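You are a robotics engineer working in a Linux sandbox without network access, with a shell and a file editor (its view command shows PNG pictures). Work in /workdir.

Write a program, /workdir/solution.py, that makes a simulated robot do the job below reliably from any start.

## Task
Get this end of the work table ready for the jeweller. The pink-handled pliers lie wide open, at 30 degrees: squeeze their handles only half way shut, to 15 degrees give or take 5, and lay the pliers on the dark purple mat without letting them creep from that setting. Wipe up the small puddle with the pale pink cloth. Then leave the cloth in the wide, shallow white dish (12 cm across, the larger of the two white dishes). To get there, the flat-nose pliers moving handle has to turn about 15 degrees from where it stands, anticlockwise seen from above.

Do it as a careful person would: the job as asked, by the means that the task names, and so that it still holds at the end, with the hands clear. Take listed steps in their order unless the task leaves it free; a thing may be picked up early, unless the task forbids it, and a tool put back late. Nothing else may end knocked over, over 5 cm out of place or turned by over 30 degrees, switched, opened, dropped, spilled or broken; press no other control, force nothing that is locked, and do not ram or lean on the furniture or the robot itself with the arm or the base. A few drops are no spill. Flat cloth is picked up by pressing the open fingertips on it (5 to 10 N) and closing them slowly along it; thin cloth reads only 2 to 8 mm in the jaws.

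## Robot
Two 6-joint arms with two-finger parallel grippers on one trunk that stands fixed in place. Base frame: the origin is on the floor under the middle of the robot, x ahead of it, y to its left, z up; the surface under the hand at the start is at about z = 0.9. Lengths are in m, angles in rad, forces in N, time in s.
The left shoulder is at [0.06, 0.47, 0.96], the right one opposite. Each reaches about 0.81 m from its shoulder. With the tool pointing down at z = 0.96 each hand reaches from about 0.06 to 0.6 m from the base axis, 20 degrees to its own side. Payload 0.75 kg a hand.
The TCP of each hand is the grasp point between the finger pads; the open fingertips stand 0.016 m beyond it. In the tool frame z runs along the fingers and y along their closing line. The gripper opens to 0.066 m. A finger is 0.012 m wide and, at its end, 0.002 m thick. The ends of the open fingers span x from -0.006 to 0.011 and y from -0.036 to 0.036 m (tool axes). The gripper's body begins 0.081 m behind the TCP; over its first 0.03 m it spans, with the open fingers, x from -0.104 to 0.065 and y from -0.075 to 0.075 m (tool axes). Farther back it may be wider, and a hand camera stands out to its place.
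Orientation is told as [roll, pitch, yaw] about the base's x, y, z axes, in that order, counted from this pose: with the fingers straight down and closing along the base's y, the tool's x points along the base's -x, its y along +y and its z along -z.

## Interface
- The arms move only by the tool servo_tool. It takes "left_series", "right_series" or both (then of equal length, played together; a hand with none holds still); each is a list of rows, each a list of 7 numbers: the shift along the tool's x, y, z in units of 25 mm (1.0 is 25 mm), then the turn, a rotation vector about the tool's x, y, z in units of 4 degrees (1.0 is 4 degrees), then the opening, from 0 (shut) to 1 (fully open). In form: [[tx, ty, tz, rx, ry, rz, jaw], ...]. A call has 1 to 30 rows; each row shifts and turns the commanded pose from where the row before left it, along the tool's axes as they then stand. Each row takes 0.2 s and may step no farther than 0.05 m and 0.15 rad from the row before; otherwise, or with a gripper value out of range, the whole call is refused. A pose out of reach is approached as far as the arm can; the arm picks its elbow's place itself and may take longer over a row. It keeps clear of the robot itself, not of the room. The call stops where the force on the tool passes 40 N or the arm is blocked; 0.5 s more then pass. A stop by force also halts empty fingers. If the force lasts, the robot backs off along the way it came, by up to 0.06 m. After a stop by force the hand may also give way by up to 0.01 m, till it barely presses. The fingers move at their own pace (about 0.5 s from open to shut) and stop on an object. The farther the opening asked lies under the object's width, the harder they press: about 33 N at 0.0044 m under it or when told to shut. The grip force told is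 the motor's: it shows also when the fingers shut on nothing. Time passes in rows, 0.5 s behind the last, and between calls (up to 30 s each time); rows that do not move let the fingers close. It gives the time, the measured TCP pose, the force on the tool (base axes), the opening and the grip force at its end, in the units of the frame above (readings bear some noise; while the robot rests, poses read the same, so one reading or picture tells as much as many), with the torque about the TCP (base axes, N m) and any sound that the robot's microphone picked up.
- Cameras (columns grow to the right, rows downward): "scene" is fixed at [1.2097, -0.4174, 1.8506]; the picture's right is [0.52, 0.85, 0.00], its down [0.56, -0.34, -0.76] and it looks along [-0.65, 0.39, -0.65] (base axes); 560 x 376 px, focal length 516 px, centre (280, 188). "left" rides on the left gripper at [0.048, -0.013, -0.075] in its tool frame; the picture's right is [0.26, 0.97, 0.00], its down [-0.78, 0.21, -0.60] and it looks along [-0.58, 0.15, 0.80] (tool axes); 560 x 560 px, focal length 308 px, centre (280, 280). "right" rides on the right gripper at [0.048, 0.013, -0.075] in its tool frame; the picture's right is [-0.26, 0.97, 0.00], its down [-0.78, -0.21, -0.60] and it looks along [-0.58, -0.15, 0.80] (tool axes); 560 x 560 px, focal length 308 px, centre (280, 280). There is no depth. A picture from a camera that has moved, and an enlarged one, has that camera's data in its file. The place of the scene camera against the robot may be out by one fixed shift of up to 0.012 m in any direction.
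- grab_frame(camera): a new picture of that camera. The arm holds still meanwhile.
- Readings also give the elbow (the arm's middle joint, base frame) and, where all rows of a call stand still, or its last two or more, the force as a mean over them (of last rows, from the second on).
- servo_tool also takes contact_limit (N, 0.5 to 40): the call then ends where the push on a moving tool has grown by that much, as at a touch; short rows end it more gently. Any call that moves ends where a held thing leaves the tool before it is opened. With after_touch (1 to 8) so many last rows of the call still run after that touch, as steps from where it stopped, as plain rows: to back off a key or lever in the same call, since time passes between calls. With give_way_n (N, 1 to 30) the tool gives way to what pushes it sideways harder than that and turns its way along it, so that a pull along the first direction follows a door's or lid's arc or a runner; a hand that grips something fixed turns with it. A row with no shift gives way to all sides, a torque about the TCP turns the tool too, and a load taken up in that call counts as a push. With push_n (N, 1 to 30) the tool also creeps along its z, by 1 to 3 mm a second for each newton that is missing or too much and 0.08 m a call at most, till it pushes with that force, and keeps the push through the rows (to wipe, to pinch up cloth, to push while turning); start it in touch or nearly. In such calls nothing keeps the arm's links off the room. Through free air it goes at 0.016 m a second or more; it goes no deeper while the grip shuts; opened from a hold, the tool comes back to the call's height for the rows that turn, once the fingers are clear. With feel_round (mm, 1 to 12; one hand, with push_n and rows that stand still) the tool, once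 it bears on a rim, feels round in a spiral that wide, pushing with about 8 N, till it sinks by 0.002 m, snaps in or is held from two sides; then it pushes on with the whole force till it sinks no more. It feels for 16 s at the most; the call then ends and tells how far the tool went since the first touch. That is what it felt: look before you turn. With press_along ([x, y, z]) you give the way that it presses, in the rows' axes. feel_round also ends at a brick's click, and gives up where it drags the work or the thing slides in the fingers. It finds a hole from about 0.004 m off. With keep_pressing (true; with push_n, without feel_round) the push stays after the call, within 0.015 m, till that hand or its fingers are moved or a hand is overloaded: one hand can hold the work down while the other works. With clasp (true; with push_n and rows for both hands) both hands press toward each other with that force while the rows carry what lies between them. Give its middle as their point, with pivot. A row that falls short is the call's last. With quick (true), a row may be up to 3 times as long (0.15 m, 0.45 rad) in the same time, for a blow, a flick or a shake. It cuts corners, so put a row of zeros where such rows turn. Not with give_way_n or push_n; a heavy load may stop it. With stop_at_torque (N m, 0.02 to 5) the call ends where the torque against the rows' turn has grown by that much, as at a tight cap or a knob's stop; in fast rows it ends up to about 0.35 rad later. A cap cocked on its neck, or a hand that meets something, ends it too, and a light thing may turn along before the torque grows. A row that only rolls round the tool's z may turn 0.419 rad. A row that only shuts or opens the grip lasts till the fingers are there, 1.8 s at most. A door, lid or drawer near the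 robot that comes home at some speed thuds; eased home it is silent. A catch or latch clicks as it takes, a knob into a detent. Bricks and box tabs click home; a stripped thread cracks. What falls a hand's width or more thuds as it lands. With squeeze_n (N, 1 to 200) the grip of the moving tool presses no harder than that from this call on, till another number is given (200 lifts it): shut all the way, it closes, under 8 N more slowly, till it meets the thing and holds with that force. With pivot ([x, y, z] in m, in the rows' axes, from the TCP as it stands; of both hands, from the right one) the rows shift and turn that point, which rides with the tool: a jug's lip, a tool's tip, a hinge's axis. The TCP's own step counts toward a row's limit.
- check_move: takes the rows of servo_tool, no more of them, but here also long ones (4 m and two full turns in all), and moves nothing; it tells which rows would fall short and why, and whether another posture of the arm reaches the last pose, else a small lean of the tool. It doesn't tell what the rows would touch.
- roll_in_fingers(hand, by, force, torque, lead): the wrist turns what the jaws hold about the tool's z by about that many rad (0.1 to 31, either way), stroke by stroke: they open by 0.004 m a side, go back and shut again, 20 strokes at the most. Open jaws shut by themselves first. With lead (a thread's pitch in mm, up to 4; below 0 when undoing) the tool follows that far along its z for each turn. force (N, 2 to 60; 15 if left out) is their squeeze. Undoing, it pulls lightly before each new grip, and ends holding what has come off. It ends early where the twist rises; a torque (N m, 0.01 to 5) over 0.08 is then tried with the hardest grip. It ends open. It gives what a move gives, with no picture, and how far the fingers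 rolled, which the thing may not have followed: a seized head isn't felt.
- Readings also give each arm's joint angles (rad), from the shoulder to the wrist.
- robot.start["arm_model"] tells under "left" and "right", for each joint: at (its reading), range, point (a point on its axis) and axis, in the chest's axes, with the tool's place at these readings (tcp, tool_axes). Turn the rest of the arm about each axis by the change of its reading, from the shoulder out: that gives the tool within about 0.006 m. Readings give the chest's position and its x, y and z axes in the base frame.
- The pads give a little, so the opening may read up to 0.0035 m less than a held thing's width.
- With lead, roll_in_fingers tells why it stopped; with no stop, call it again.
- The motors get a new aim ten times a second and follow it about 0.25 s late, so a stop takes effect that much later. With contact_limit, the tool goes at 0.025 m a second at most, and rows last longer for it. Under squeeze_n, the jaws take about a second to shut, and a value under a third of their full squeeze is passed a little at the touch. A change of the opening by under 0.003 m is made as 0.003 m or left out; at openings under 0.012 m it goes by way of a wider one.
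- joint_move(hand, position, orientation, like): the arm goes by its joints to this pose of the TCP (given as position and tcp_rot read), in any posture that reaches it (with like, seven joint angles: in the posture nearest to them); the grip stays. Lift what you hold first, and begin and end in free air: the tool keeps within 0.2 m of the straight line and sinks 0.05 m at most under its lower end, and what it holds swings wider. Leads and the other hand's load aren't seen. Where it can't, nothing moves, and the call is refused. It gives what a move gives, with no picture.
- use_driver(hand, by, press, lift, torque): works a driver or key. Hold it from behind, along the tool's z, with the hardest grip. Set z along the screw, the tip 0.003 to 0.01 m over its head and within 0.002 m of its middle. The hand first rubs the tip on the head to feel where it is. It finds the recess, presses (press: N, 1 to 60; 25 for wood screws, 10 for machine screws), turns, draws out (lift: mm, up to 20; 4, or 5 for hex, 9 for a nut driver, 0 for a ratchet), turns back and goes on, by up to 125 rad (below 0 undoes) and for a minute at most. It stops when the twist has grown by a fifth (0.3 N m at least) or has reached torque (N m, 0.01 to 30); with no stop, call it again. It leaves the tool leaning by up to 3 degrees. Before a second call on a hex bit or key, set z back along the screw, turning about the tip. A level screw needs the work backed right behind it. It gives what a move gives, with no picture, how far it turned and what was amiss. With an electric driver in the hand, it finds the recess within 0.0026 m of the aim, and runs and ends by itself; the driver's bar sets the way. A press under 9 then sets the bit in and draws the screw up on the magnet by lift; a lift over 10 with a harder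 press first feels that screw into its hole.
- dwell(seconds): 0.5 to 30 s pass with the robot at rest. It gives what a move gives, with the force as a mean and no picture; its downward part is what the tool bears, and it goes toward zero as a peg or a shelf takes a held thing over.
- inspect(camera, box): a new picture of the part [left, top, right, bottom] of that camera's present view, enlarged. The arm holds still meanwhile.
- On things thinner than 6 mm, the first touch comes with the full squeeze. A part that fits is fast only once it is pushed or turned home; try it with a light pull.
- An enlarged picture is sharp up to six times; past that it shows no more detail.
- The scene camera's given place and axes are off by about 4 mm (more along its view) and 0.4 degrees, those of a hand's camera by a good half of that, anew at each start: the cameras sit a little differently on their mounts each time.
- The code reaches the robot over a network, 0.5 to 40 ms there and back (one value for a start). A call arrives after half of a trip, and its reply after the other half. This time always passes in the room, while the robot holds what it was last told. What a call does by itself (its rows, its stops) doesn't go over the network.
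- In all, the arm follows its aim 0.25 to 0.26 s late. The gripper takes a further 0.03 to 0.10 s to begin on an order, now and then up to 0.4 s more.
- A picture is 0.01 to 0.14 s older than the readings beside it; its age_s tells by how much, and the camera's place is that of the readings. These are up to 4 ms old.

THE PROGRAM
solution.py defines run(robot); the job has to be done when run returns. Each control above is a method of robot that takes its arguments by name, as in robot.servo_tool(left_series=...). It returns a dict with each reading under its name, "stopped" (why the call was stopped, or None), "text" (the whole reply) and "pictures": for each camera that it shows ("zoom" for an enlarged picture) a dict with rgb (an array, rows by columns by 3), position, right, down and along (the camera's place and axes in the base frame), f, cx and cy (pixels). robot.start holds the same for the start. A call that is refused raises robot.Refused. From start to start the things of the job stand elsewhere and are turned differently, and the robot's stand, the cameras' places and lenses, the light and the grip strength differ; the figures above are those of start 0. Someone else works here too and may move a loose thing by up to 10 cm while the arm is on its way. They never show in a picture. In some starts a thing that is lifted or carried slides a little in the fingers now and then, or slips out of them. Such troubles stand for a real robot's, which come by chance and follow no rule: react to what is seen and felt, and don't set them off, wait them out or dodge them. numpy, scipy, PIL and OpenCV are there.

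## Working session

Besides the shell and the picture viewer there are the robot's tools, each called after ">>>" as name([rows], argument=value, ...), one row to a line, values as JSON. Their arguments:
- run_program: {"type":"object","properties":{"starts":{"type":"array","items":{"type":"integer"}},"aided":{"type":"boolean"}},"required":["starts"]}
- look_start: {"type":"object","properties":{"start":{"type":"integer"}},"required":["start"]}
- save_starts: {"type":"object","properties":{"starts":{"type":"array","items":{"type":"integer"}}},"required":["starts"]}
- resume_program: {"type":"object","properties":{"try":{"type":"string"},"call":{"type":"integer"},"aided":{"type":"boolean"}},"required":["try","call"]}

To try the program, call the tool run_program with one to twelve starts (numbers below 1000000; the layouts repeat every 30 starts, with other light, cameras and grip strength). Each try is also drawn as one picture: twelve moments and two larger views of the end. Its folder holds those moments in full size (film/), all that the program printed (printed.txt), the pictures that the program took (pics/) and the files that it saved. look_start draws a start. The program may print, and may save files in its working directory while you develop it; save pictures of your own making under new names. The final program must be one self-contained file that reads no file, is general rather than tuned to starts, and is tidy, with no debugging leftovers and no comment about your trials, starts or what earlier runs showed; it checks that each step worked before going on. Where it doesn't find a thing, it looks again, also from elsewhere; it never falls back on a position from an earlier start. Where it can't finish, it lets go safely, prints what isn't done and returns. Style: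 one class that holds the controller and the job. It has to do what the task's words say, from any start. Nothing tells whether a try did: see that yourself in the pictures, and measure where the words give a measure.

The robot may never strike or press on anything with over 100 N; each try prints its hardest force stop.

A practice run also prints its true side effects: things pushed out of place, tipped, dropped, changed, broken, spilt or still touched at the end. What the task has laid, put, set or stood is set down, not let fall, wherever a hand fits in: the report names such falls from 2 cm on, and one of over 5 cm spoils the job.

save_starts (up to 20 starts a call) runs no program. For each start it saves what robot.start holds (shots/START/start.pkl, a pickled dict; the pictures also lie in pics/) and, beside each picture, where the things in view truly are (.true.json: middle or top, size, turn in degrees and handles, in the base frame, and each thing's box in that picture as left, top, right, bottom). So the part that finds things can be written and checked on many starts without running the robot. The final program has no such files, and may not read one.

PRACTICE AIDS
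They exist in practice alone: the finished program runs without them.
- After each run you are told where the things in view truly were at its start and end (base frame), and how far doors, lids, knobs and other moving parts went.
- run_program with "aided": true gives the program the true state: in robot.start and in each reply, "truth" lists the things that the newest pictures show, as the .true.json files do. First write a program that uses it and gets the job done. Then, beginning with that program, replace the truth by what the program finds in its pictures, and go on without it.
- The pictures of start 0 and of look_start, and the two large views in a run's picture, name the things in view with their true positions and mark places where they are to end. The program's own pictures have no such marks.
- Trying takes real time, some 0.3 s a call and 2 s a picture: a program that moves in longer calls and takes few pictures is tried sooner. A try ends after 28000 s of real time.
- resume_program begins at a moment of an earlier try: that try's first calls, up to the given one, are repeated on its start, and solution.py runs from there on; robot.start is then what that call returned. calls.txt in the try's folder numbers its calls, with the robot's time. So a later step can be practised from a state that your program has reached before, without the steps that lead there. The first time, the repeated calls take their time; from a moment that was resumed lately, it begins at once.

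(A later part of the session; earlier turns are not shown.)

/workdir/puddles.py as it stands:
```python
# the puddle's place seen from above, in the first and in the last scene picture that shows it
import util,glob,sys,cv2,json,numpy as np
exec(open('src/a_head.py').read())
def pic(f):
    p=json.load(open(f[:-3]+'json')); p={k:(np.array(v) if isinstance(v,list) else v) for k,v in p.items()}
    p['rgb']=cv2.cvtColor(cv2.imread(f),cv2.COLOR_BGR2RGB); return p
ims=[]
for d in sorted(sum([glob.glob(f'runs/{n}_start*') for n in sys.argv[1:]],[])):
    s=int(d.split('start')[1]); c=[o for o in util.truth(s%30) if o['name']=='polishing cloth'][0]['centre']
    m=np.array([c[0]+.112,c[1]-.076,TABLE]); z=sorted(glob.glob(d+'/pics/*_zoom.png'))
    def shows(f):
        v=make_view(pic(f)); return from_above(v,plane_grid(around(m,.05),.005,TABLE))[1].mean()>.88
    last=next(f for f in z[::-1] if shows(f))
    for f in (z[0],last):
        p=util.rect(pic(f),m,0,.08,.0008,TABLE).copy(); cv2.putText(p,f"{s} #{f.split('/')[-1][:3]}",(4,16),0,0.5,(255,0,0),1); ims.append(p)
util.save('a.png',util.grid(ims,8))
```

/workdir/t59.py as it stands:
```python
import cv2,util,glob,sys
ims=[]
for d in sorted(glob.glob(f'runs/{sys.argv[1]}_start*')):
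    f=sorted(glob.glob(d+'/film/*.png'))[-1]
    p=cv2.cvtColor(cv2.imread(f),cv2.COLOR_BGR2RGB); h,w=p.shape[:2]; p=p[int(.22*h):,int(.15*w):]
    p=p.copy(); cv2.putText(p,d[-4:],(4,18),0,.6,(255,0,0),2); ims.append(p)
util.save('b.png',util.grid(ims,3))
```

View /workdir/v/a.png

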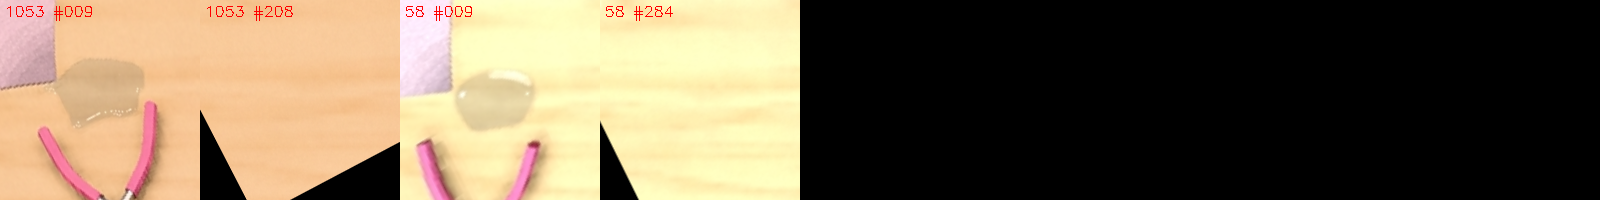

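View /workdir/v/b.png

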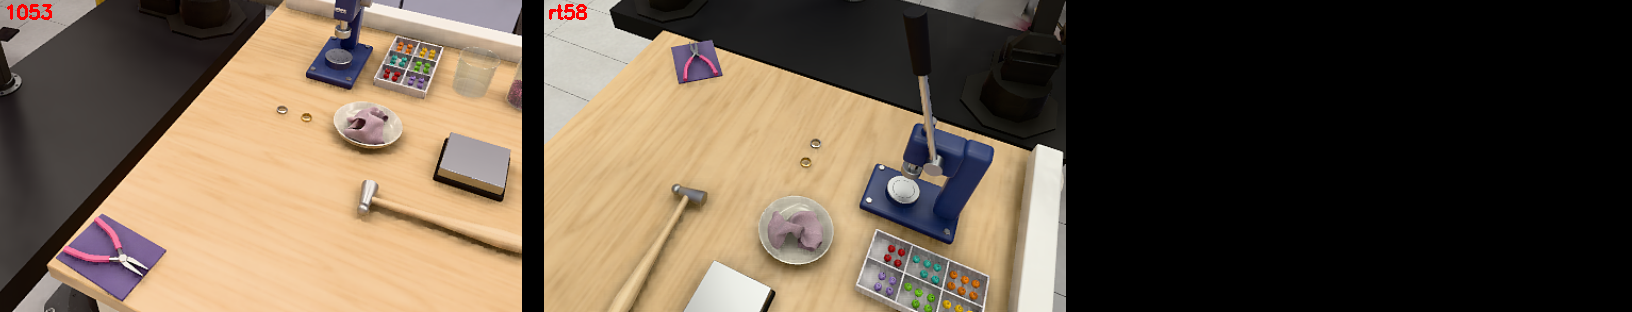

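>>> run_program(starts=[1060,1061,1062,1063,1064,1065,1066,1067,1068,1069])

```text
start 1060: the program ran to its end; ended at 262 s after 169 calls; force stops 0; side effects: none; picture: runs/047_start1060/film.png
truly, at the start (base frame, m): flat-nose pliers moving handle middle [0.532, -0.159, 0.905], turned to 30.0 degrees (shut 0.0, open 30.0); flat-nose pliers middle [0.491, -0.164, 0.905], turned -90.0 degrees; bead mat top [0.318, -0.223, 0.904], turned -6.0 degrees; polishing cloth middle [0.388, 0.007, 0.901], its own corners [[0.461, 0.085, 0.902], [0.314, 0.079, 0.902], [0.316, -0.068, 0.901], [0.463, -0.061, 0.901]], 100% lying open; drip dish top [0.598, 0.188, 0.904], turned 15.0 degrees; bead mat middle [0.318, -0.223, 0.902], turned -6.0 degrees; plain ring middle [0.42, 0.13, 0.903], turned -180.0 degrees; plain ring middle [0.47, 0.13, 0.903], turned -180.0 degrees; ring reducing press ram middle [0.47, 0.31, 1.037], slid to -0.0 (shut 0.0, open 0.046); ring reducing press lever middle [0.5, 0.284, 1.203], turned to -0.0 degrees (shut 0.0, open 65.0); drip dish middle [0.598, 0.188, 0.911], turned 15.0 degrees; glass bead middle [0.571, 0.323, 0.909], turned 161.0 degrees; glass bead middle [0.57, 0.339, 0.909], turned -178.0 degrees; glass bead middle [0.589, 0.322, 0.909], turned 176.0 degrees
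truly, at the end (base frame, m): flat-nose pliers moving handle middle [0.304, -0.204, 0.909], turned to 17.3 degrees (shut 0.0, open 30.0); flat-nose pliers middle [0.317, -0.237, 0.909], turned 3.0 degrees; bead mat top [0.318, -0.223, 0.904], turned -6.0 degrees; polishing cloth middle [0.596, 0.199, 0.914], its own corners [[0.61, 0.215, 0.905], [0.584, 0.182, 0.909], [0.617, 0.145, 0.905], [0.596, 0.205, 0.905]], 26% lying open; drip dish top [0.598, 0.188, 0.904], turned 15.0 degrees; ring reducing press ram middle [0.47, 0.31, 1.037], slid to -0.0 (shut 0.0, open 0.046); ring reducing press lever middle [0.5, 0.284, 1.203], turned to -0.0 degrees (shut 0.0, open 65.0); bead mat middle [0.318, -0.223, 0.902], turned -6.0 degrees; glass bead middle [0.57, 0.339, 0.909], turned -178.0 degrees; glass bead middle [0.571, 0.323, 0.909], turned 161.0 degrees; bead sorting tray middle [0.605, 0.38, 0.91], turned 180.0 degrees; glass bead middle [0.589, 0.322, 0.909], turned 176.0 degrees
truly, parts that move: flat-nose pliers moving handle turns from 0 (shut) to 30 (open) degrees: 30 at the start, 14.4 to 30 on the way, 17.3 at the end; ring reducing press ram slides from 0 (shut) to 46 (open) mm: -0 at the start, -0 to -0 on the way, -0 at the end; ring reducing press lever turns from 0 (shut) to 65 (open) degrees: -0 at the start, -0 to -0 on the way, -0 at the end
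Done: the pliers lie half shut on the mat, the table is dry and the cloth is in the dish.

start 1061: the program ran to its end; ended at 248 s after 159 calls; force stops 0; side effects: none; picture: runs/047_start1061/film.png
truly, at the start (base frame, m): flat-nose pliers moving handle middle [0.539, -0.04, 0.905], turned to 30.0 degrees (shut 0.0, open 30.0); flat-nose pliers middle [0.508, -0.068, 0.905], turned -55.0 degrees; bead mat top [0.3, -0.134, 0.904], turned 91.0 degrees; polishing cloth middle [0.388, 0.106, 0.901], its own corners [[0.461, 0.185, 0.902], [0.314, 0.179, 0.902], [0.316, 0.032, 0.901], [0.463, 0.039, 0.901]], 100% lying open; drip dish top [0.601, 0.301, 0.904], turned -5.0 degrees; bead mat middle [0.3, -0.134, 0.902], turned 91.0 degrees; plain ring middle [0.42, 0.23, 0.903], turned 180.0 degrees; plain ring middle [0.47, 0.23, 0.903], turned 180.0 degrees; ring reducing press ram middle [0.47, 0.41, 1.037], slid to -0.0 (shut 0.0, open 0.046); ring reducing press lever middle [0.5, 0.384, 1.203], turned to -0.0 degrees (shut 0.0, open 65.0); drip dish middle [0.601, 0.301, 0.911], turned -5.0 degrees
truly, at the end (base frame, m): flat-nose pliers moving handle middle [0.321, -0.118, 0.909], turned to 16.5 degrees (shut 0.0, open 30.0); flat-nose pliers middle [0.29, -0.136, 0.909], turned -79.0 degrees; bead mat top [0.299, -0.135, 0.904], turned 91.0 degrees; polishing cloth middle [0.61, 0.298, 0.925], its own corners [[0.613, 0.306, 0.913], [0.559, 0.244, 0.916], [0.622, 0.285, 0.905], [0.649, 0.331, 0.918]], 25% lying open; drip dish top [0.601, 0.301, 0.904], turned -5.0 degrees; ring reducing press ram middle [0.47, 0.41, 1.037], slid to -0.0 (shut 0.0, open 0.046); ring reducing press lever middle [0.5, 0.384, 1.203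], turned to -0.0 degrees (shut 0.0, open 65.0); glass bead middle [0.57, 0.439, 0.909], turned -178.0 degrees; glass bead middle [0.571, 0.423, 0.909], turned 161.0 degrees; plain ring middle [0.42, 0.23, 0.903], turned 180.0 degrees; glass bead middle [0.59, 0.438, 0.909], turned 156.0 degrees; glass bead middle [0.589, 0.421, 0.909], turned 176.0 degrees; bead sorting tray middle [0.605, 0.48, 0.91], turned 180.0 degrees; plain ring middle [0.47, 0.23, 0.903], turned 180.0 degrees; bead mat middle [0.299, -0.135, 0.902], turned 91.0 degrees; drip dish middle [0.601, 0.301, 0.911], turned -5.0 degrees
truly, parts that move: flat-nose pliers moving handle turns from 0 (shut) to 30 (open) degrees: 30 at the start, 15 to 30 on the way, 16.5 at the end; ring reducing press ram slides from 0 (shut) to 46 (open) mm: -0 at the start, -0 to -0 on the way, -0 at the end; ring reducing press lever turns from 0 (shut) to 65 (open) degrees: -0 at the start, -0 to -0 on the way, -0 at the end
Done: the pliers lie half shut on the mat, the table is dry and the cloth is in the dish.

start 1062: the program ran to its end; ended at 257 s after 165 calls; force stops 0; side effects: none; picture: runs/047_start1062/film.png
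truly, at the start (base frame, m): flat-nose pliers moving handle middle [0.513, -0.186, 0.905], turned to 30.0 degrees (shut 0.0, open 30.0); flat-nose pliers middle [0.484, -0.156, 0.905], turned -143.0 degrees; bead mat top [0.311, -0.238, 0.904], turned 164.0 degrees; polishing cloth middle [0.388, 0.006, 0.901], its own corners [[0.461, 0.085, 0.902], [0.314, 0.079, 0.902], [0.316, -0.068, 0.901], [0.463, -0.061, 0.901]], 100% lying open; drip dish top [0.592, 0.173, 0.904], turned -165.0 degrees; bead mat middle [0.311, -0.238, 0.902], turned 164.0 degrees; plain ring middle [0.42, 0.13, 0.903], turned 180.0 degrees; plain ring middle [0.47, 0.13, 0.903], turned 180.0 degrees; ring reducing press ram middle [0.47, 0.31, 1.037], slid to -0.0 (shut 0.0, open 0.046); ring reducing press lever middle [0.5, 0.284, 1.203], turned to -0.0 degrees (shut 0.0, open 65.0); drip dish middle [0.592, 0.173, 0.911], turned -165.0 degrees; glass bead middle [0.571, 0.323, 0.909], turned 161.0 degrees; glass bead middle [0.57, 0.339, 0.909], turned -178.0 degrees; glass bead middle [0.589, 0.321, 0.909], turned 176.0 degrees; glass bead middle [0.59, 0.338, 0.909], turned 156.0 degrees
truly, at the end (base frame, m): flat-nose pliers moving handle middle [0.319, -0.26, 0.909], turned to 15.3 degrees (shut 0.0, open 30.0); flat-nose pliers middle [0.312, -0.226, 0.909], turned 172.0 degrees; bead mat top [0.311, -0.238, 0.904], turned 164.0 degrees; polishing cloth middle [0.6, 0.183, 0.92], its own corners [[0.557, 0.158, 0.907], [0.572, 0.166, 0.911], [0.632, 0.152, 0.906], [0.612, 0.205, 0.906]], 29% lying open; ring reducing press ram middle [0.47, 0.31, 1.037], slid to -0.0 (shut 0.0, open 0.046); ring reducing press lever middle [0.5, 0.284, 1.203], turned to -0.0 degrees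 (shut 0.0, open 65.0); bead mat middle [0.311, -0.238, 0.902], turned 164.0 degrees; glass bead middle [0.57, 0.455, 0.909], turned -175.0 degrees; glass bead middle [0.571, 0.438, 0.909], turned 175.0 degrees; glass bead middle [0.57, 0.421, 0.909], turned -161.0 degrees; glass bead middle [0.57, 0.396, 0.909], turned -177.0 degrees; glass bead middle [0.589, 0.454, 0.909], turned 163.0 degrees; glass bead middle [0.571, 0.38, 0.909], turned -161.0 degrees; glass bead middle [0.59, 0.437, 0.909], turned 166.0 degrees; glass bead middle [0.589, 0.421, 0.909], turned -163.0 degrees; glass bead middle [0.571, 0.363, 0.909], turned 157.0 degrees
truly, parts that move: flat-nose pliers moving handle turns from 0 (shut) to 30 (open) degrees: 30 at the start, 12.3 to 30 on the way, 15.3 at the end; ring reducing press ram slides from 0 (shut) to 46 (open) mm: -0 at the start, -0 to -0 on the way, -0 at the end; ring reducing press lever turns from 0 (shut) to 65 (open) degrees: -0 at the start, -0 to -0 on the way, -0 at the end
Done: the pliers lie half shut on the mat, the table is dry and the cloth is in the dish.

start 1063: the program ran to its end; ended at 262 s after 171 calls; force stops 0; side effects: none; picture: runs/047_start1063/film.png
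truly, at the start (base frame, m): flat-nose pliers moving handle middle [0.529, -0.096, 0.905], turned to 30.0 degrees (shut 0.0, open 30.0); flat-nose pliers middle [0.487, -0.097, 0.905], turned -96.0 degrees; bead mat top [0.327, -0.153, 0.904], turned 111.0 degrees; polishing cloth middle [0.388, 0.057, 0.901], its own corners [[0.461, 0.135, 0.902], [0.314, 0.129, 0.902], [0.316, -0.018, 0.901], [0.463, -0.011, 0.901]], 100% lying open; drip dish top [0.587, 0.153, 0.904], turned -175.0 degrees; plain ring middle [0.42, 0.18, 0.903], turned -180.0 degrees; plain ring middle [0.47, 0.18, 0.903], turned -180.0 degrees; bead mat middle [0.327, -0.153, 0.902], turned 111.0 degrees; ring reducing press ram middle [0.47, 0.36, 1.037], slid to -0.0 (shut 0.0, open 0.046); drip dish middle [0.587, 0.153, 0.911], turned -175.0 degrees; ring reducing press lever middle [0.5, 0.334, 1.203], turned to -0.0 degrees (shut 0.0, open 65.0)
truly, at the end (base frame, m): flat-nose pliers moving handle middle [0.335, -0.133, 0.909], turned to 16.4 degrees (shut 0.0, open 30.0); flat-nose pliers middle [0.311, -0.159, 0.909], turned -62.0 degrees; bead mat top [0.324, -0.155, 0.904], turned 111.0 degrees; polishing cloth middle [0.602, 0.147, 0.921], its own corners [[0.593, 0.152, 0.905], [0.562, 0.188, 0.905], [0.65, 0.143, 0.918], [0.612, 0.113, 0.908]], 27% lying open; drip dish top [0.587, 0.153, 0.904], turned -175.0 degrees; ring reducing press ram middle [0.47, 0.36, 1.037], slid to -0.0 (shut 0.0, open 0.046); ring reducing press lever middle [0.5, 0.334, 1.203], turned to -0.0 degrees (shut 0.0, open 65.0); bead sorting tray middle [0.605, 0.43, 0.91], turned 180.0 degrees; bead mat middle [0.324, -0.155, 0.902], turned 111.0 degrees; plain ring middle [0.42, 0.18, 0.903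], turned -180.0 degrees; plain ring middle [0.47, 0.18, 0.903], turned -180.0 degrees
truly, parts that move: flat-nose pliers moving handle turns from 0 (shut) to 30 (open) degrees: 30 at the start, 15.7 to 30 on the way, 16.4 at the end; ring reducing press ram slides from 0 (shut) to 46 (open) mm: -0 at the start, -0 to -0 on the way, -0 at the end; ring reducing press lever turns from 0 (shut) to 65 (open) degrees: -0 at the start, -0 to -0 on the way, -0 at the end; composing table clasps drawer slides from 0 (shut) to 668 (open) mm: 0 at the start, 0 to 0 on the way, 0 at the end; composing table chains drawer slides from 0 (shut) to 668 (open) mm: 0 at the start, 0 to 0 on the way, 0 at the end
Done: the pliers lie half shut on the mat, the table is dry and the cloth is in the dish.

start 1064: the program ran to its end; ended at 270 s after 174 calls; force stops 0; side effects: none; picture: runs/047_start1064/film.png
truly, at the start (base frame, m): flat-nose pliers moving handle middle [0.542, -0.14, 0.905], turned to 30.0 degrees (shut 0.0, open 30.0); flat-nose pliers middle [0.503, -0.155, 0.905], turned -75.0 degrees; bead mat top [0.317, -0.281, 0.904], turned -78.0 degrees; polishing cloth middle [0.388, 0.006, 0.901], its own corners [[0.461, 0.085, 0.902], [0.314, 0.079, 0.902], [0.316, -0.068, 0.901], [0.463, -0.061, 0.901]], 100% lying open; drip dish top [0.582, 0.119, 0.904], turned 177.0 degrees; bead mat middle [0.317, -0.281, 0.902], turned -78.0 degrees; plain ring middle [0.42, 0.13, 0.903], turned 180.0 degrees; plain ring middle [0.47, 0.13, 0.903], turned 180.0 degrees; ring reducing press ram middle [0.47, 0.31, 1.037], slid to -0.0 (shut 0.0, open 0.046); ring reducing press lever middle [0.5, 0.284, 1.203], turned to -0.0 degrees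 (shut 0.0, open 65.0); drip dish middle [0.582, 0.119, 0.911], turned 177.0 degrees; glass bead middle [0.571, 0.323, 0.909], turned 161.0 degrees; glass bead middle [0.57, 0.339, 0.909], turned -178.0 degrees; glass bead middle [0.589, 0.321, 0.909], turned 176.0 degrees; glass bead middle [0.59, 0.338, 0.909], turned 156.0 degrees; glass bead middle [0.571, 0.363, 0.909], turned 157.0 degrees
truly, at the end (base frame, m): flat-nose pliers moving handle middle [0.331, -0.262, 0.909], turned to 14.9 degrees (shut 0.0, open 30.0); flat-nose pliers middle [0.304, -0.285, 0.909], turned -71.0 degrees; bead mat top [0.316, -0.282, 0.904], turned -78.0 degrees; polishing cloth middle [0.581, 0.12, 0.916], its own corners [[0.598, 0.13, 0.907], [0.542, 0.119, 0.905], [0.553, 0.078, 0.911], [0.588, 0.119, 0.905]], 25% lying open; drip dish top [0.582, 0.119, 0.904], turned 177.0 degrees; ring reducing press ram middle [0.47, 0.31, 1.037], slid to -0.0 (shut 0.0, open 0.046); bead mat middle [0.316, -0.282, 0.902], turned -78.0 degrees; ring reducing press lever middle [0.5, 0.284, 1.203], turned to -0.0 degrees (shut 0.0, open 65.0); glass bead middle [0.57, 0.396, 0.909], turned -177.0 degrees; glass bead middle [0.571, 0.38, 0.909], turned -161.0 degrees; glass bead middle [0.571, 0.363, 0.909], turned 157.0 degrees; glass bead middle [0.59, 0.397, 0.909], turned -159.0 degrees; glass bead middle [0.589, 0.38, 0.909], turned 174.0 degrees; glass bead middle [0.57, 0.339, 0.909], turned -178.0 degrees; glass bead middle [0.571, 0.323, 0.909], turned 161.0 degrees; bead sorting tray middle [0.605, 0.38, 0.91], turned 180.0 degrees
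truly, parts that move: flat-nose pliers moving handle turns from 0 (shut) to 30 (open) degrees: 30 at the start, 14.7 to 30 on the way, 14.9 at the end; ring reducing press ram slides from 0 (shut) to 46 (open) mm: -0 at the start, -0 to -0 on the way, -0 at the end; ring reducing press lever turns from 0 (shut) to 65 (open) degrees: -0 at the start, -0 to -0 on the way, -0 at the end
Done: the pliers lie half shut on the mat, the table is dry and the cloth is in the dish.

start 1065: the program ran to its end; ended at 252 s after 177 calls; force stops 0; side effects: none; picture: runs/047_start1065/film.png
truly, at the start (base frame, m): flat-nose pliers moving handle middle [0.532, -0.059, 0.905], turned to 30.0 degrees (shut 0.0, open 30.0); flat-nose pliers middle [0.491, -0.064, 0.905], turned -90.0 degrees; bead mat top [0.336, -0.122, 0.904], turned -152.0 degrees; polishing cloth middle [0.388, 0.107, 0.901], its own corners [[0.461, 0.185, 0.902], [0.314, 0.179, 0.902], [0.316, 0.032, 0.901], [0.463, 0.039, 0.901]], 100% lying open; drip dish top [0.625, 0.264, 0.904], turned 75.0 degrees; plain ring middle [0.42, 0.23, 0.903], turned -180.0 degrees; plain ring middle [0.47, 0.23, 0.903], turned -180.0 degrees; bead mat middle [0.336, -0.122, 0.902], turned -152.0 degrees; ring reducing press ram middle [0.47, 0.41, 1.037], slid to -0.0 (shut 0.0, open 0.046); ring reducing press lever middle [0.5, 0.384, 1.203], turned to -0.0 degrees (shut 0.0, open 65.0); drip dish middle [0.625, 0.264, 0.911], turned 75.0 degrees
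truly, at the end (base frame, m): flat-nose pliers moving handle middle [0.312, -0.115, 0.909], turned to 18.2 degrees (shut 0.0, open 30.0); flat-nose pliers middle [0.341, -0.137, 0.909], turned 36.0 degrees; bead mat top [0.336, -0.123, 0.904], turned -152.0 degrees; polishing cloth middle [0.636, 0.269, 0.922], its own corners [[0.621, 0.274, 0.905], [0.605, 0.232, 0.911], [0.647, 0.244, 0.905], [0.657, 0.287, 0.905]], 25% lying open; drip dish top [0.625, 0.264, 0.904], turned 75.0 degrees; ring reducing press ram middle [0.47, 0.41, 1.037], slid to -0.0 (shut 0.0, open 0.046); ring reducing press lever middle [0.5, 0.384, 1.203], turned to -0.0 degrees (shut 0.0, open 65.0); bead sorting tray middle [0.605, 0.48, 0.91], turned 180.0 degrees; plain ring middle [0.47, 0.23, 0.903], turned -180.0 degrees; bead mat middle [0.336, -0.123, 0.902], turned -152.0 degrees
truly, parts that move: flat-nose pliers moving handle turns from 0 (shut) to 30 (open) degrees: 30 at the start, 14.4 to 30 on the way, 18.2 at the end; ring reducing press ram slides from 0 (shut) to 46 (open) mm: -0 at the start, -0 to -0 on the way, -0 at the end; ring reducing press lever turns from 0 (shut) to 65 (open) degrees: -0 at the start, -0 to -0 on the way, -0 at the end; composing table clasps drawer slides from 0 (shut) to 668 (open) mm: 0 at the start, 0 to 0 on the way, 0 at the end; composing table chains drawer slides from 0 (shut) to 668 (open) mm: 0 at the start, 0 to 0 on the way, 0 at the end
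Done: the pliers lie half shut on the mat, the table is dry and the cloth is in the dish.

start 1066: the program ran to its end; ended at 264 s after 173 calls; force stops 0; side effects: none; picture: runs/047_start1066/film.png
truly, at the start (base frame, m): flat-nose pliers moving handle middle [0.573, -0.188, 0.905], turned to 30.0 degrees (shut 0.0, open 30.0); flat-nose pliers middle [0.551, -0.223, 0.905], turned -38.0 degrees; bead mat top [0.356, -0.27, 0.904], turned -120.0 degrees; polishing cloth middle [0.438, -0.044, 0.901], its own corners [[0.511, 0.035, 0.902], [0.364, 0.029, 0.902], [0.366, -0.118, 0.901], [0.513, -0.111, 0.901]], 100% lying open; drip dish top [0.618, 0.119, 0.904], turned 37.0 degrees; bead mat middle [0.356, -0.27, 0.902], turned -120.0 degrees; plain ring middle [0.47, 0.08, 0.903], turned 180.0 degrees; plain ring middle [0.52, 0.08, 0.903], turned 180.0 degrees; ring reducing press ram middle [0.52, 0.26, 1.037], slid to -0.0 (shut 0.0, open 0.046); ring reducing press lever middle [0.55, 0.234, 1.203], turned to -0.0 degrees (shut 0.0, open 65.0); drip dish middle [0.618, 0.119, 0.911], turned 37.0 degrees; glass bead middle [0.621, 0.273, 0.909], turned 161.0 degrees; glass bead middle [0.62, 0.289, 0.909], turned -178.0 degrees; glass bead middle [0.639, 0.271, 0.909], turned 176.0 degrees
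truly, at the end (base frame, m): flat-nose pliers moving handle middle [0.38, -0.264, 0.909], turned to 15.8 degrees (shut 0.0, open 30.0); flat-nose pliers middle [0.345, -0.262, 0.909], turned -113.0 degrees; bead mat top [0.356, -0.27, 0.904], turned -120.0 degrees; polishing cloth middle [0.618, 0.119, 0.922], its own corners [[0.636, 0.141, 0.906], [0.581, 0.103, 0.907], [0.612, 0.105, 0.905], [0.606, 0.121, 0.915]], 26% lying open; drip dish top [0.618, 0.119, 0.904], turned 37.0 degrees; bead mat middle [0.356, -0.27, 0.902], turned -120.0 degrees; ring reducing press ram middle [0.52, 0.26, 1.037], slid to -0.0 (shut 0.0, open 0.046); ring reducing press lever middle [0.55, 0.234, 1.203], turned to -0.0 degrees (shut 0.0, open 65.0); glass bead middle [0.62, 0.371, 0.909], turned -161.0 degrees; glass bead middle [0.62, 0.346, 0.909], turned -177.0 degrees; glass bead middle [0.621, 0.33, 0.909], turned -161.0 degrees; glass bead middle [0.639, 0.371, 0.909], turned -163.0 degrees; glass bead middle [0.621, 0.313, 0.909], turned 157.0 degrees; glass bead middle [0.64, 0.347, 0.909], turned -159.0 degrees; glass bead middle [0.639, 0.33, 0.909], turned 174.0 degrees; glass bead middle [0.62, 0.289, 0.909], turned -178.0 degrees
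truly, parts that move: flat-nose pliers moving handle turns from 0 (shut) to 30 (open) degrees: 30 at the start, 14.8 to 30 on the way, 15.8 at the end; ring reducing press ram slides from 0 (shut) to 46 (open) mm: -0 at the start, -0 to -0 on the way, -0 at the end; ring reducing press lever turns from 0 (shut) to 65 (open) degrees: -0 at the start, -0 to -0 on the way, -0 at the end
Done: the pliers lie half shut on the mat, the table is dry and the cloth is in the dish.

start 1067: the program ran to its end; ended at 233 s after 156 calls; force stops 0; side effects: none; picture: runs/047_start1067/film.png
truly, at the start (base frame, m): flat-nose pliers moving handle middle [0.532, -0.059, 0.905], turned to 30.0 degrees (shut 0.0, open 30.0); flat-nose pliers middle [0.49, -0.064, 0.905], turned -90.0 degrees; bead mat top [0.33, -0.138, 0.904], turned -173.0 degrees; polishing cloth middle [0.388, 0.106, 0.901], its own corners [[0.461, 0.185, 0.902], [0.314, 0.179, 0.902], [0.316, 0.032, 0.901], [0.463, 0.039, 0.901]], 100% lying open; drip dish top [0.612, 0.237, 0.904], turned 29.0 degrees; bead mat middle [0.33, -0.138, 0.902], turned -173.0 degrees; plain ring middle [0.42, 0.23, 0.903], turned 180.0 degrees; plain ring middle [0.47, 0.23, 0.903], turned 180.0 degrees; ring reducing press ram middle [0.47, 0.41, 1.037], slid to -0.0 (shut 0.0, open 0.046); ring reducing press lever middle [0.5, 0.384, 1.203], turned to -0.0 degrees (shut 0.0, open 65.0); drip dish middle [0.612, 0.237, 0.911], turned 29.0 degrees
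truly, at the end (base frame, m): flat-nose pliers moving handle middle [0.311, -0.114, 0.909], turned to 15.7 degrees (shut 0.0, open 30.0); flat-nose pliers middle [0.332, -0.142, 0.909], turned 17.0 degrees; bead mat top [0.331, -0.135, 0.904], turned -173.0 degrees; polishing cloth middle [0.624, 0.233, 0.924], its own corners [[0.606, 0.245, 0.905], [0.569, 0.216, 0.905], [0.604, 0.2, 0.905], [0.647, 0.191, 0.923]], 26% lying open; drip dish top [0.612, 0.237, 0.904], turned 29.0 degrees; ring reducing press ram middle [0.47, 0.41, 1.037], slid to -0.0 (shut 0.0, open 0.046); ring reducing press lever middle [0.5, 0.384, 1.203], turned to -0.0 degrees (shut 0.0, open 65.0); glass bead middle [0.57, 0.439, 0.909], turned -178.0 degrees; glass bead middle [0.571, 0.423, 0.909], turned 161.0 degrees; plain ring middle [0.42, 0.23, 0.903], turned 180.0 degrees; glass bead middle [0.589, 0.421, 0.909], turned 176.0 degrees; bead sorting tray middle [0.605, 0.48, 0.91], turned 180.0 degrees; plain ring middle [0.47, 0.23, 0.903], turned 180.0 degrees; bead mat middle [0.331, -0.135, 0.902], turned -173.0 degrees
truly, parts that move: flat-nose pliers moving handle turns from 0 (shut) to 30 (open) degrees: 30 at the start, 13.9 to 30 on the way, 15.7 at the end; ring reducing press ram slides from 0 (shut) to 46 (open) mm: -0 at the start, -0 to -0 on the way, -0 at the end; ring reducing press lever turns from 0 (shut) to 65 (open) degrees: -0 at the start, -0 to -0 on the way, -0 at the end
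Done: the pliers lie half shut on the mat, the table is dry and the cloth is in the dish.

start 1068: the program ran to its end; ended at 291 s after 177 calls; force stops 0; side effects: none; picture: runs/047_start1068/film.png
truly, at the start (base frame, m): flat-nose pliers moving handle middle [0.561, -0.141, 0.905], turned to 30.0 degrees (shut 0.0, open 30.0); flat-nose pliers middle [0.532, -0.111, 0.905], turned -142.0 degrees; bead mat top [0.445, -0.24, 0.904], turned 90.0 degrees; polishing cloth middle [0.438, 0.056, 0.901], its own corners [[0.511, 0.135, 0.902], [0.364, 0.129, 0.902], [0.366, -0.018, 0.901], [0.513, -0.011, 0.901]], 100% lying open; drip dish top [0.665, 0.222, 0.904], turned -3.0 degrees; bead mat middle [0.445, -0.24, 0.902], turned 90.0 degrees; plain ring middle [0.47, 0.18, 0.903], turned 180.0 degrees; plain ring middle [0.52, 0.18, 0.903], turned 180.0 degrees; ring reducing press ram middle [0.52, 0.36, 1.037], slid to -0.0 (shut 0.0, open 0.046); ring reducing press lever middle [0.55, 0.334, 1.203], turned to -0.0 degrees (shut 0.0, open 65.0); drip dish middle [0.665, 0.222, 0.911], turned -3.0 degrees
truly, at the end (base frame, m): flat-nose pliers moving handle middle [0.42, -0.254, 0.909], turned to 16.4 degrees (shut 0.0, open 30.0); flat-nose pliers middle [0.451, -0.237, 0.909], turned 101.0 degrees; bead mat top [0.439, -0.24, 0.904], turned 90.0 degrees; polishing cloth middle [0.676, 0.225, 0.916], its own corners [[0.71, 0.241, 0.91], [0.655, 0.209, 0.916], [0.652, 0.218, 0.907], [0.696, 0.227, 0.91]], 25% lying open; drip dish top [0.665, 0.222, 0.904], turned -3.0 degrees; ring reducing press ram middle [0.52, 0.36, 1.037], slid to -0.0 (shut 0.0, open 0.046); ring reducing press lever middle [0.55, 0.334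, 1.203], turned to -0.0 degrees (shut 0.0, open 65.0); bead mat middle [0.439, -0.24, 0.902], turned 90.0 degrees; plain ring middle [0.47, 0.18, 0.903], turned 180.0 degrees; bead sorting tray middle [0.655, 0.43, 0.91], turned 180.0 degrees
truly, parts that move: flat-nose pliers moving handle turns from 0 (shut) to 30 (open) degrees: 30 at the start, 16 to 30 on the way, 16.4 at the end; ring reducing press ram slides from 0 (shut) to 46 (open) mm: -0 at the start, -0 to -0 on the way, -0 at the end; ring reducing press lever turns from 0 (shut) to 65 (open) degrees: -0 at the start, -0 to -0 on the way, -0 at the end; composing table clasps drawer slides from 0 (shut) to 668 (open) mm: 0 at the start, 0 to 0 on the way, 0 at the end; composing table chains drawer slides from 0 (shut) to 668 (open) mm: 0 at the start, 0 to 0 on the way, 0 at the end
Done: the pliers lie half shut on the mat, the table is dry and the cloth is in the dish.

start 1069: the program ran to its end; ended at 265 s after 178 calls; force stops 0; side effects: none; picture: runs/047_start1069/film.png
truly, at the start (base frame, m): flat-nose pliers moving handle middle [0.532, -0.059, 0.905], turned to 30.0 degrees (shut 0.0, open 30.0); flat-nose pliers middle [0.49, -0.064, 0.905], turned -90.0 degrees; bead mat top [0.383, -0.134, 0.904], turned 6.0 degrees; polishing cloth middle [0.388, 0.106, 0.901], its own corners [[0.461, 0.185, 0.902], [0.314, 0.179, 0.902], [0.316, 0.032, 0.901], [0.463, 0.039, 0.901]], 100% lying open; drip dish top [0.633, 0.209, 0.904], turned 174.0 degrees; plain ring middle [0.42, 0.23, 0.903], turned 180.0 degrees; plain ring middle [0.47, 0.23, 0.903], turned 180.0 degrees; bead mat middle [0.383, -0.134, 0.902], turned 6.0 degrees; ring reducing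 press ram middle [0.47, 0.41, 1.037], slid to -0.0 (shut 0.0, open 0.046); ring reducing press lever middle [0.5, 0.384, 1.203], turned to -0.0 degrees (shut 0.0, open 65.0); drip dish middle [0.633, 0.209, 0.911], turned 174.0 degrees
truly, at the end (base frame, m): flat-nose pliers moving handle middle [0.362, -0.115, 0.909], turned to 14.0 degrees (shut 0.0, open 30.0); flat-nose pliers middle [0.382, -0.142, 0.909], turned 15.0 degrees; bead mat top [0.384, -0.13, 0.904], turned 6.0 degrees; polishing cloth middle [0.648, 0.208, 0.921], its own corners [[0.671, 0.211, 0.906], [0.59, 0.184, 0.91], [0.646, 0.197, 0.905], [0.687, 0.222, 0.921]], 27% lying open; drip dish top [0.633, 0.209, 0.904], turned 174.0 degrees; ring reducing press ram middle [0.47, 0.41, 1.037], slid to -0.0 (shut 0.0, open 0.046); ring reducing press lever middle [0.5, 0.384, 1.203], turned to -0.0 degrees (shut 0.0, open 65.0); plain ring middle [0.42, 0.23, 0.903], turned 180.0 degrees; bead sorting tray middle [0.605, 0.48, 0.91], turned 180.0 degrees; plain ring middle [0.47, 0.23, 0.903], turned 180.0 degrees; bead mat middle [0.384, -0.13, 0.902], turned 6.0 degrees
truly, parts that move: flat-nose pliers moving handle turns from 0 (shut) to 30 (open) degrees: 30 at the start, 13.6 to 30 on the way, 14 at the end; ring reducing press ram slides from 0 (shut) to 46 (open) mm: -0 at the start, -0 to -0 on the way, -0 at the end; ring reducing press lever turns from 0 (shut) to 65 (open) degrees: -0 at the start, -0 to -0 on the way, -0 at the end; composing table clasps drawer slides from 0 (shut) to 668 (open) mm: 0 at the start, 0 to 0 on the way, 0 at the end; composing table chains drawer slides from 0 (shut) to 668 (open) mm: 0 at the start, 0 to 0 on the way, 0 at the end
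Done: the pliers lie half shut on the mat, the table is dry and the cloth is in the dish.
```

```bash
cd /workdir && cmp solution.py solution_046.py && python3 puddles.py 047 && python3 t59.py 047
```

```text
(no output)
```

View /workdir/v/a.png

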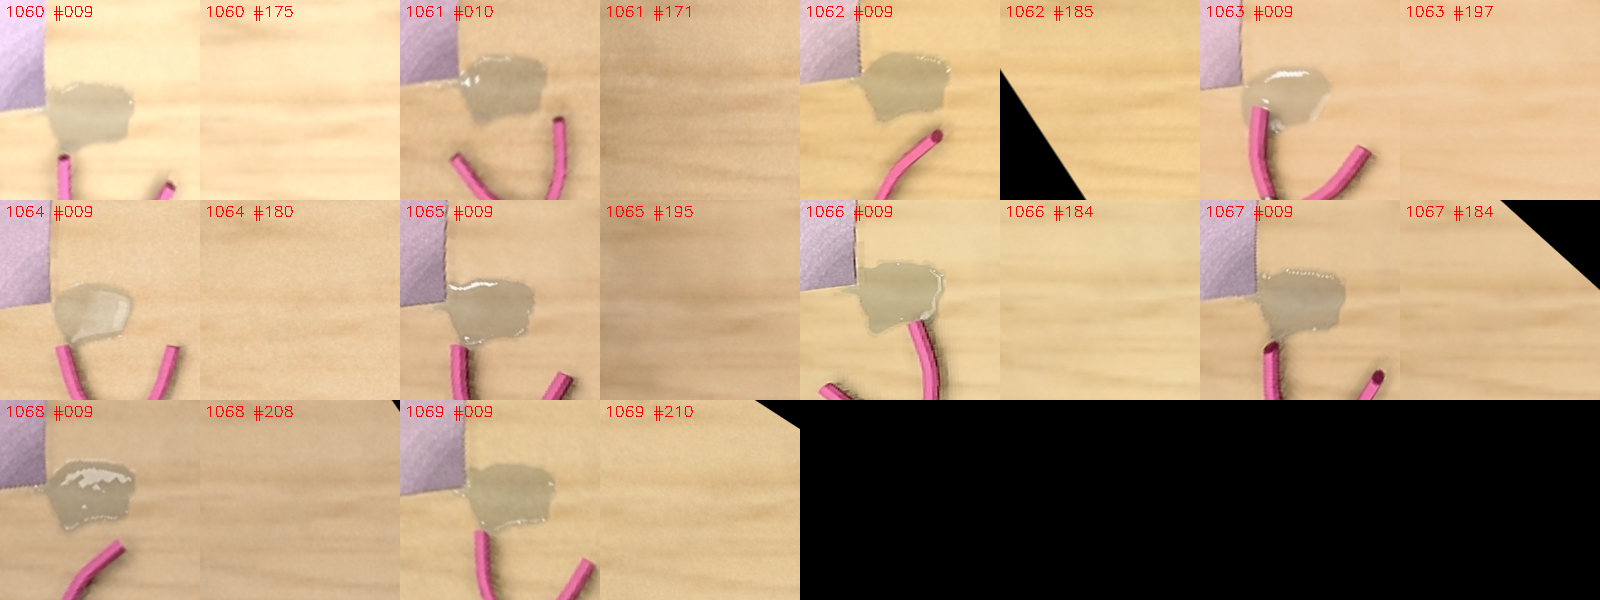

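View /workdir/v/b.png

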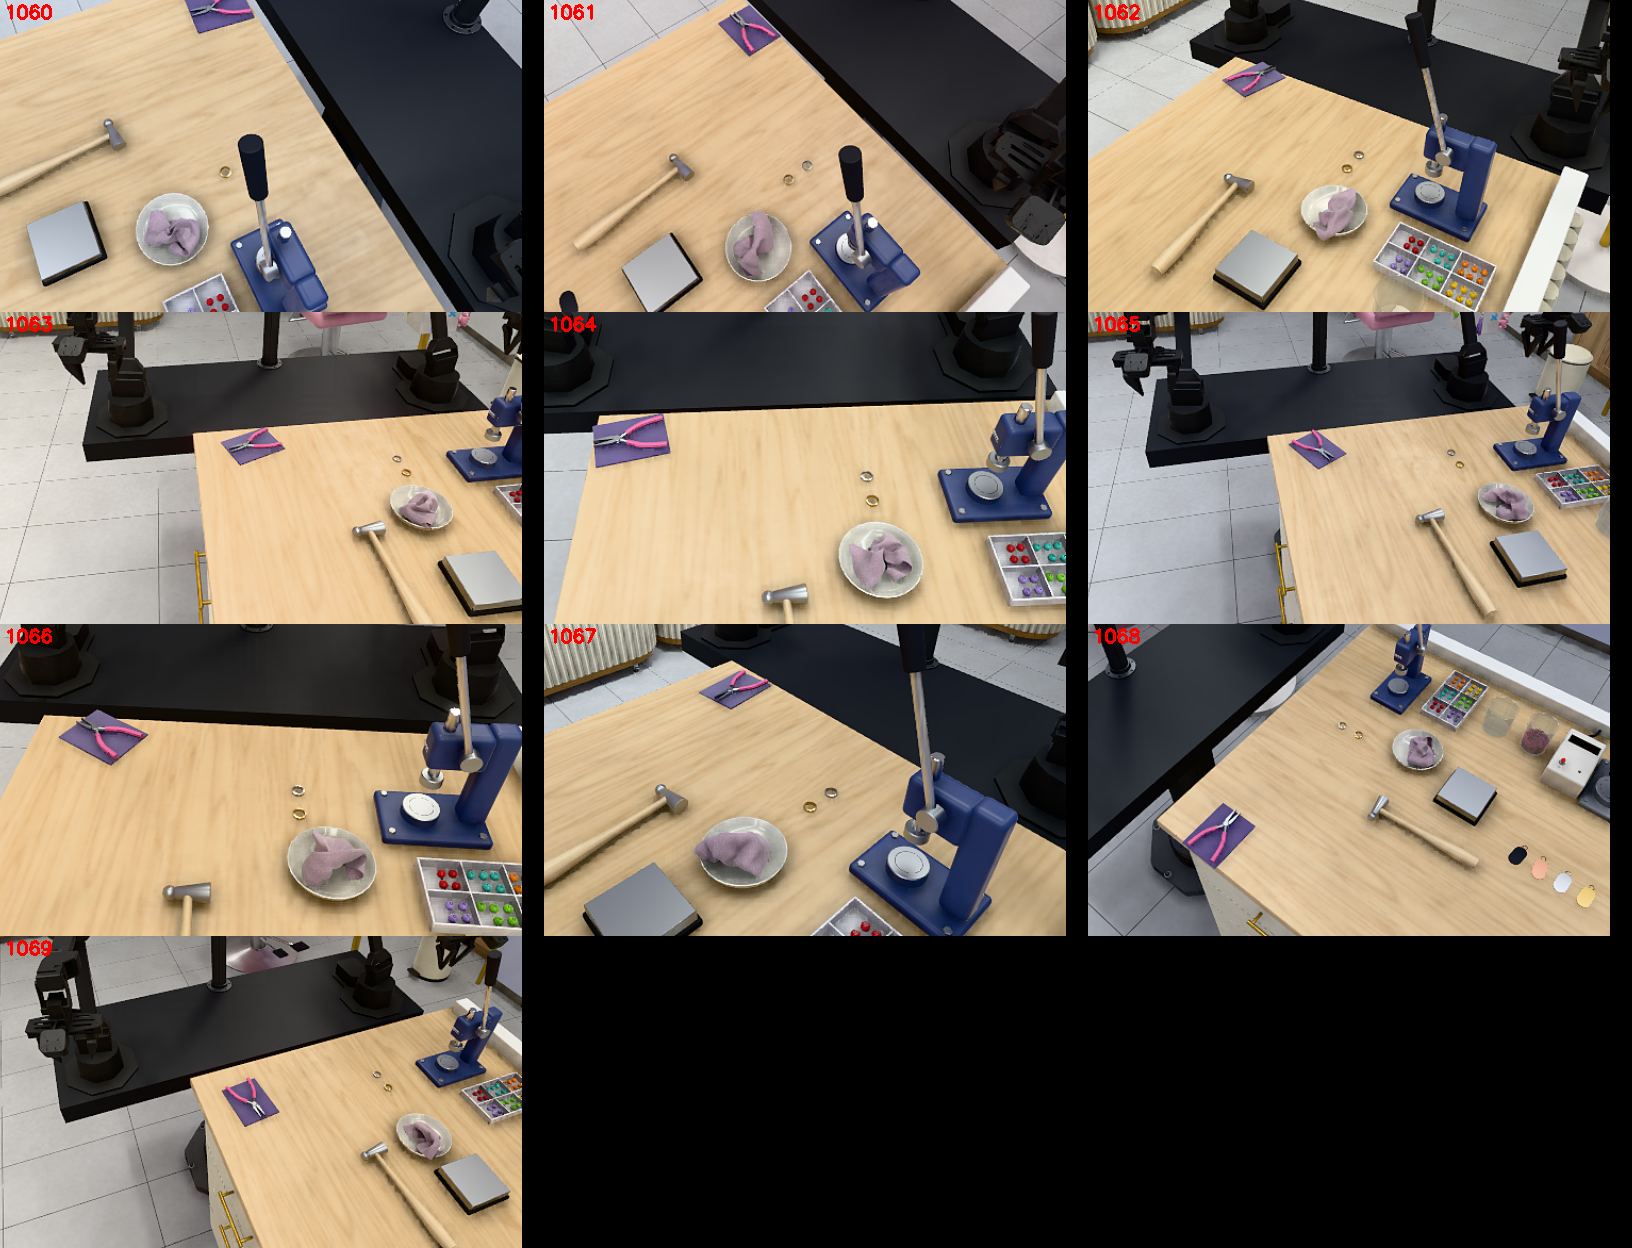

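```bash
cd /workdir && cat t55.py && timeout 560 python3 t55.py 047
```

```text
import glob,sys,cv2,json,numpy as np
from multiprocessing import Pool
exec(open('src/a_head.py').read())
def pic(f):
    p=json.load(open(f[:-3]+'json')); p={k:(np.array(v) if isinstance(v,list) else v) for k,v in p.items()}
    p['rgb']=cv2.cvtColor(cv2.imread(f),cv2.COLOR_BGR2RGB); return p
def one(d):
    out=[]; g=None; last=None
    for f in sorted(glob.glob(d+'/pics/*_right.png'))[1:]:
        v=make_view(pic(f))
        if (pinkness(v['image'])>70).sum()<1500: continue
        r=find_pliers(v,TABLE,g) if g is not None else None
        if r is None or r['overlap']<.85: r=find_pliers(v,TABLE) or r
        if r is None or r['overlap']<.8: continue
        g=r['pose']; s=f"{np.degrees(g[4]):.0f}"
        if last is None or np.linalg.norm(g[:2]-last)>.025: s=f"[#{f.split('/')[-1][:3]} {g[0]*100:.0f},{g[1]*100:.0f}]"+s; last=g[:2]
        out.append(s)
    return d[-4:]+' '+' '.join(out)
with Pool(2) as p: print('\n'.join(p.map(one,sorted(glob.glob('runs/'+sys.argv[1]+'*')))))
1060 [#015 50,-19]29 29 29 30 30 30 30 29 29 28 26 25 23 22 19 19 15 14 14 14 14 [#128 35,-23]16 16
1061 [#016 53,-8]29 29 29 30 30 30 30 28 28 25 25 24 21 21 17 17 16 16 16 16 16 [#133 31,-16]15 15
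1062 [#015 46,-17]29 30 30 30 30 30 29 30 29 29 26 24 23 21 18 12 12 13 15 15 [#124 27,-21]14 14
1063 [#015 50,-13]29 29 30 30 30 30 30 30 29 29 29 29 28 28 27 26 25 22 17 17 16 16 15 15 15 15 15 [#139 34,-18]16 16 17
1064 [#015 52,-18]30 30 30 30 30 30 30 30 29 28 24 23 21 18 16 15 15 15 15 15 [#133 32,-31]15 15
1065 [#015 50,-9]30 30 30 30 30 30 30 30 29 29 26 25 22 20 18 16 16 16 14 14 14 14 14 15 [#158 36,-12]19 18
1066 [#015 58,-23]30 30 30 30 30 30 30 30 29 29 27 25 22 21 17 16 16 15 15 15 15 15 [#131 35,-29]15 16
1067 [#015 50,-9]30 30 30 30 30 30 30 30 28 26 22 21 17 17 16 14 13 13 14 14 [#133 35,-12]16 16
1068 [#015 52,-14]29 29 29 29 29 29 30 29 28 27 23 22 20 18 17 15 15 16 16 16 [#131 43,-21]15 15
1069 [#015 50,-9]30 30 30 30 30 30 30 30 27 25 22 21 19 17 16 14 14 14 14 14 17 17 17 17 [#161 40,-13]14 14
```

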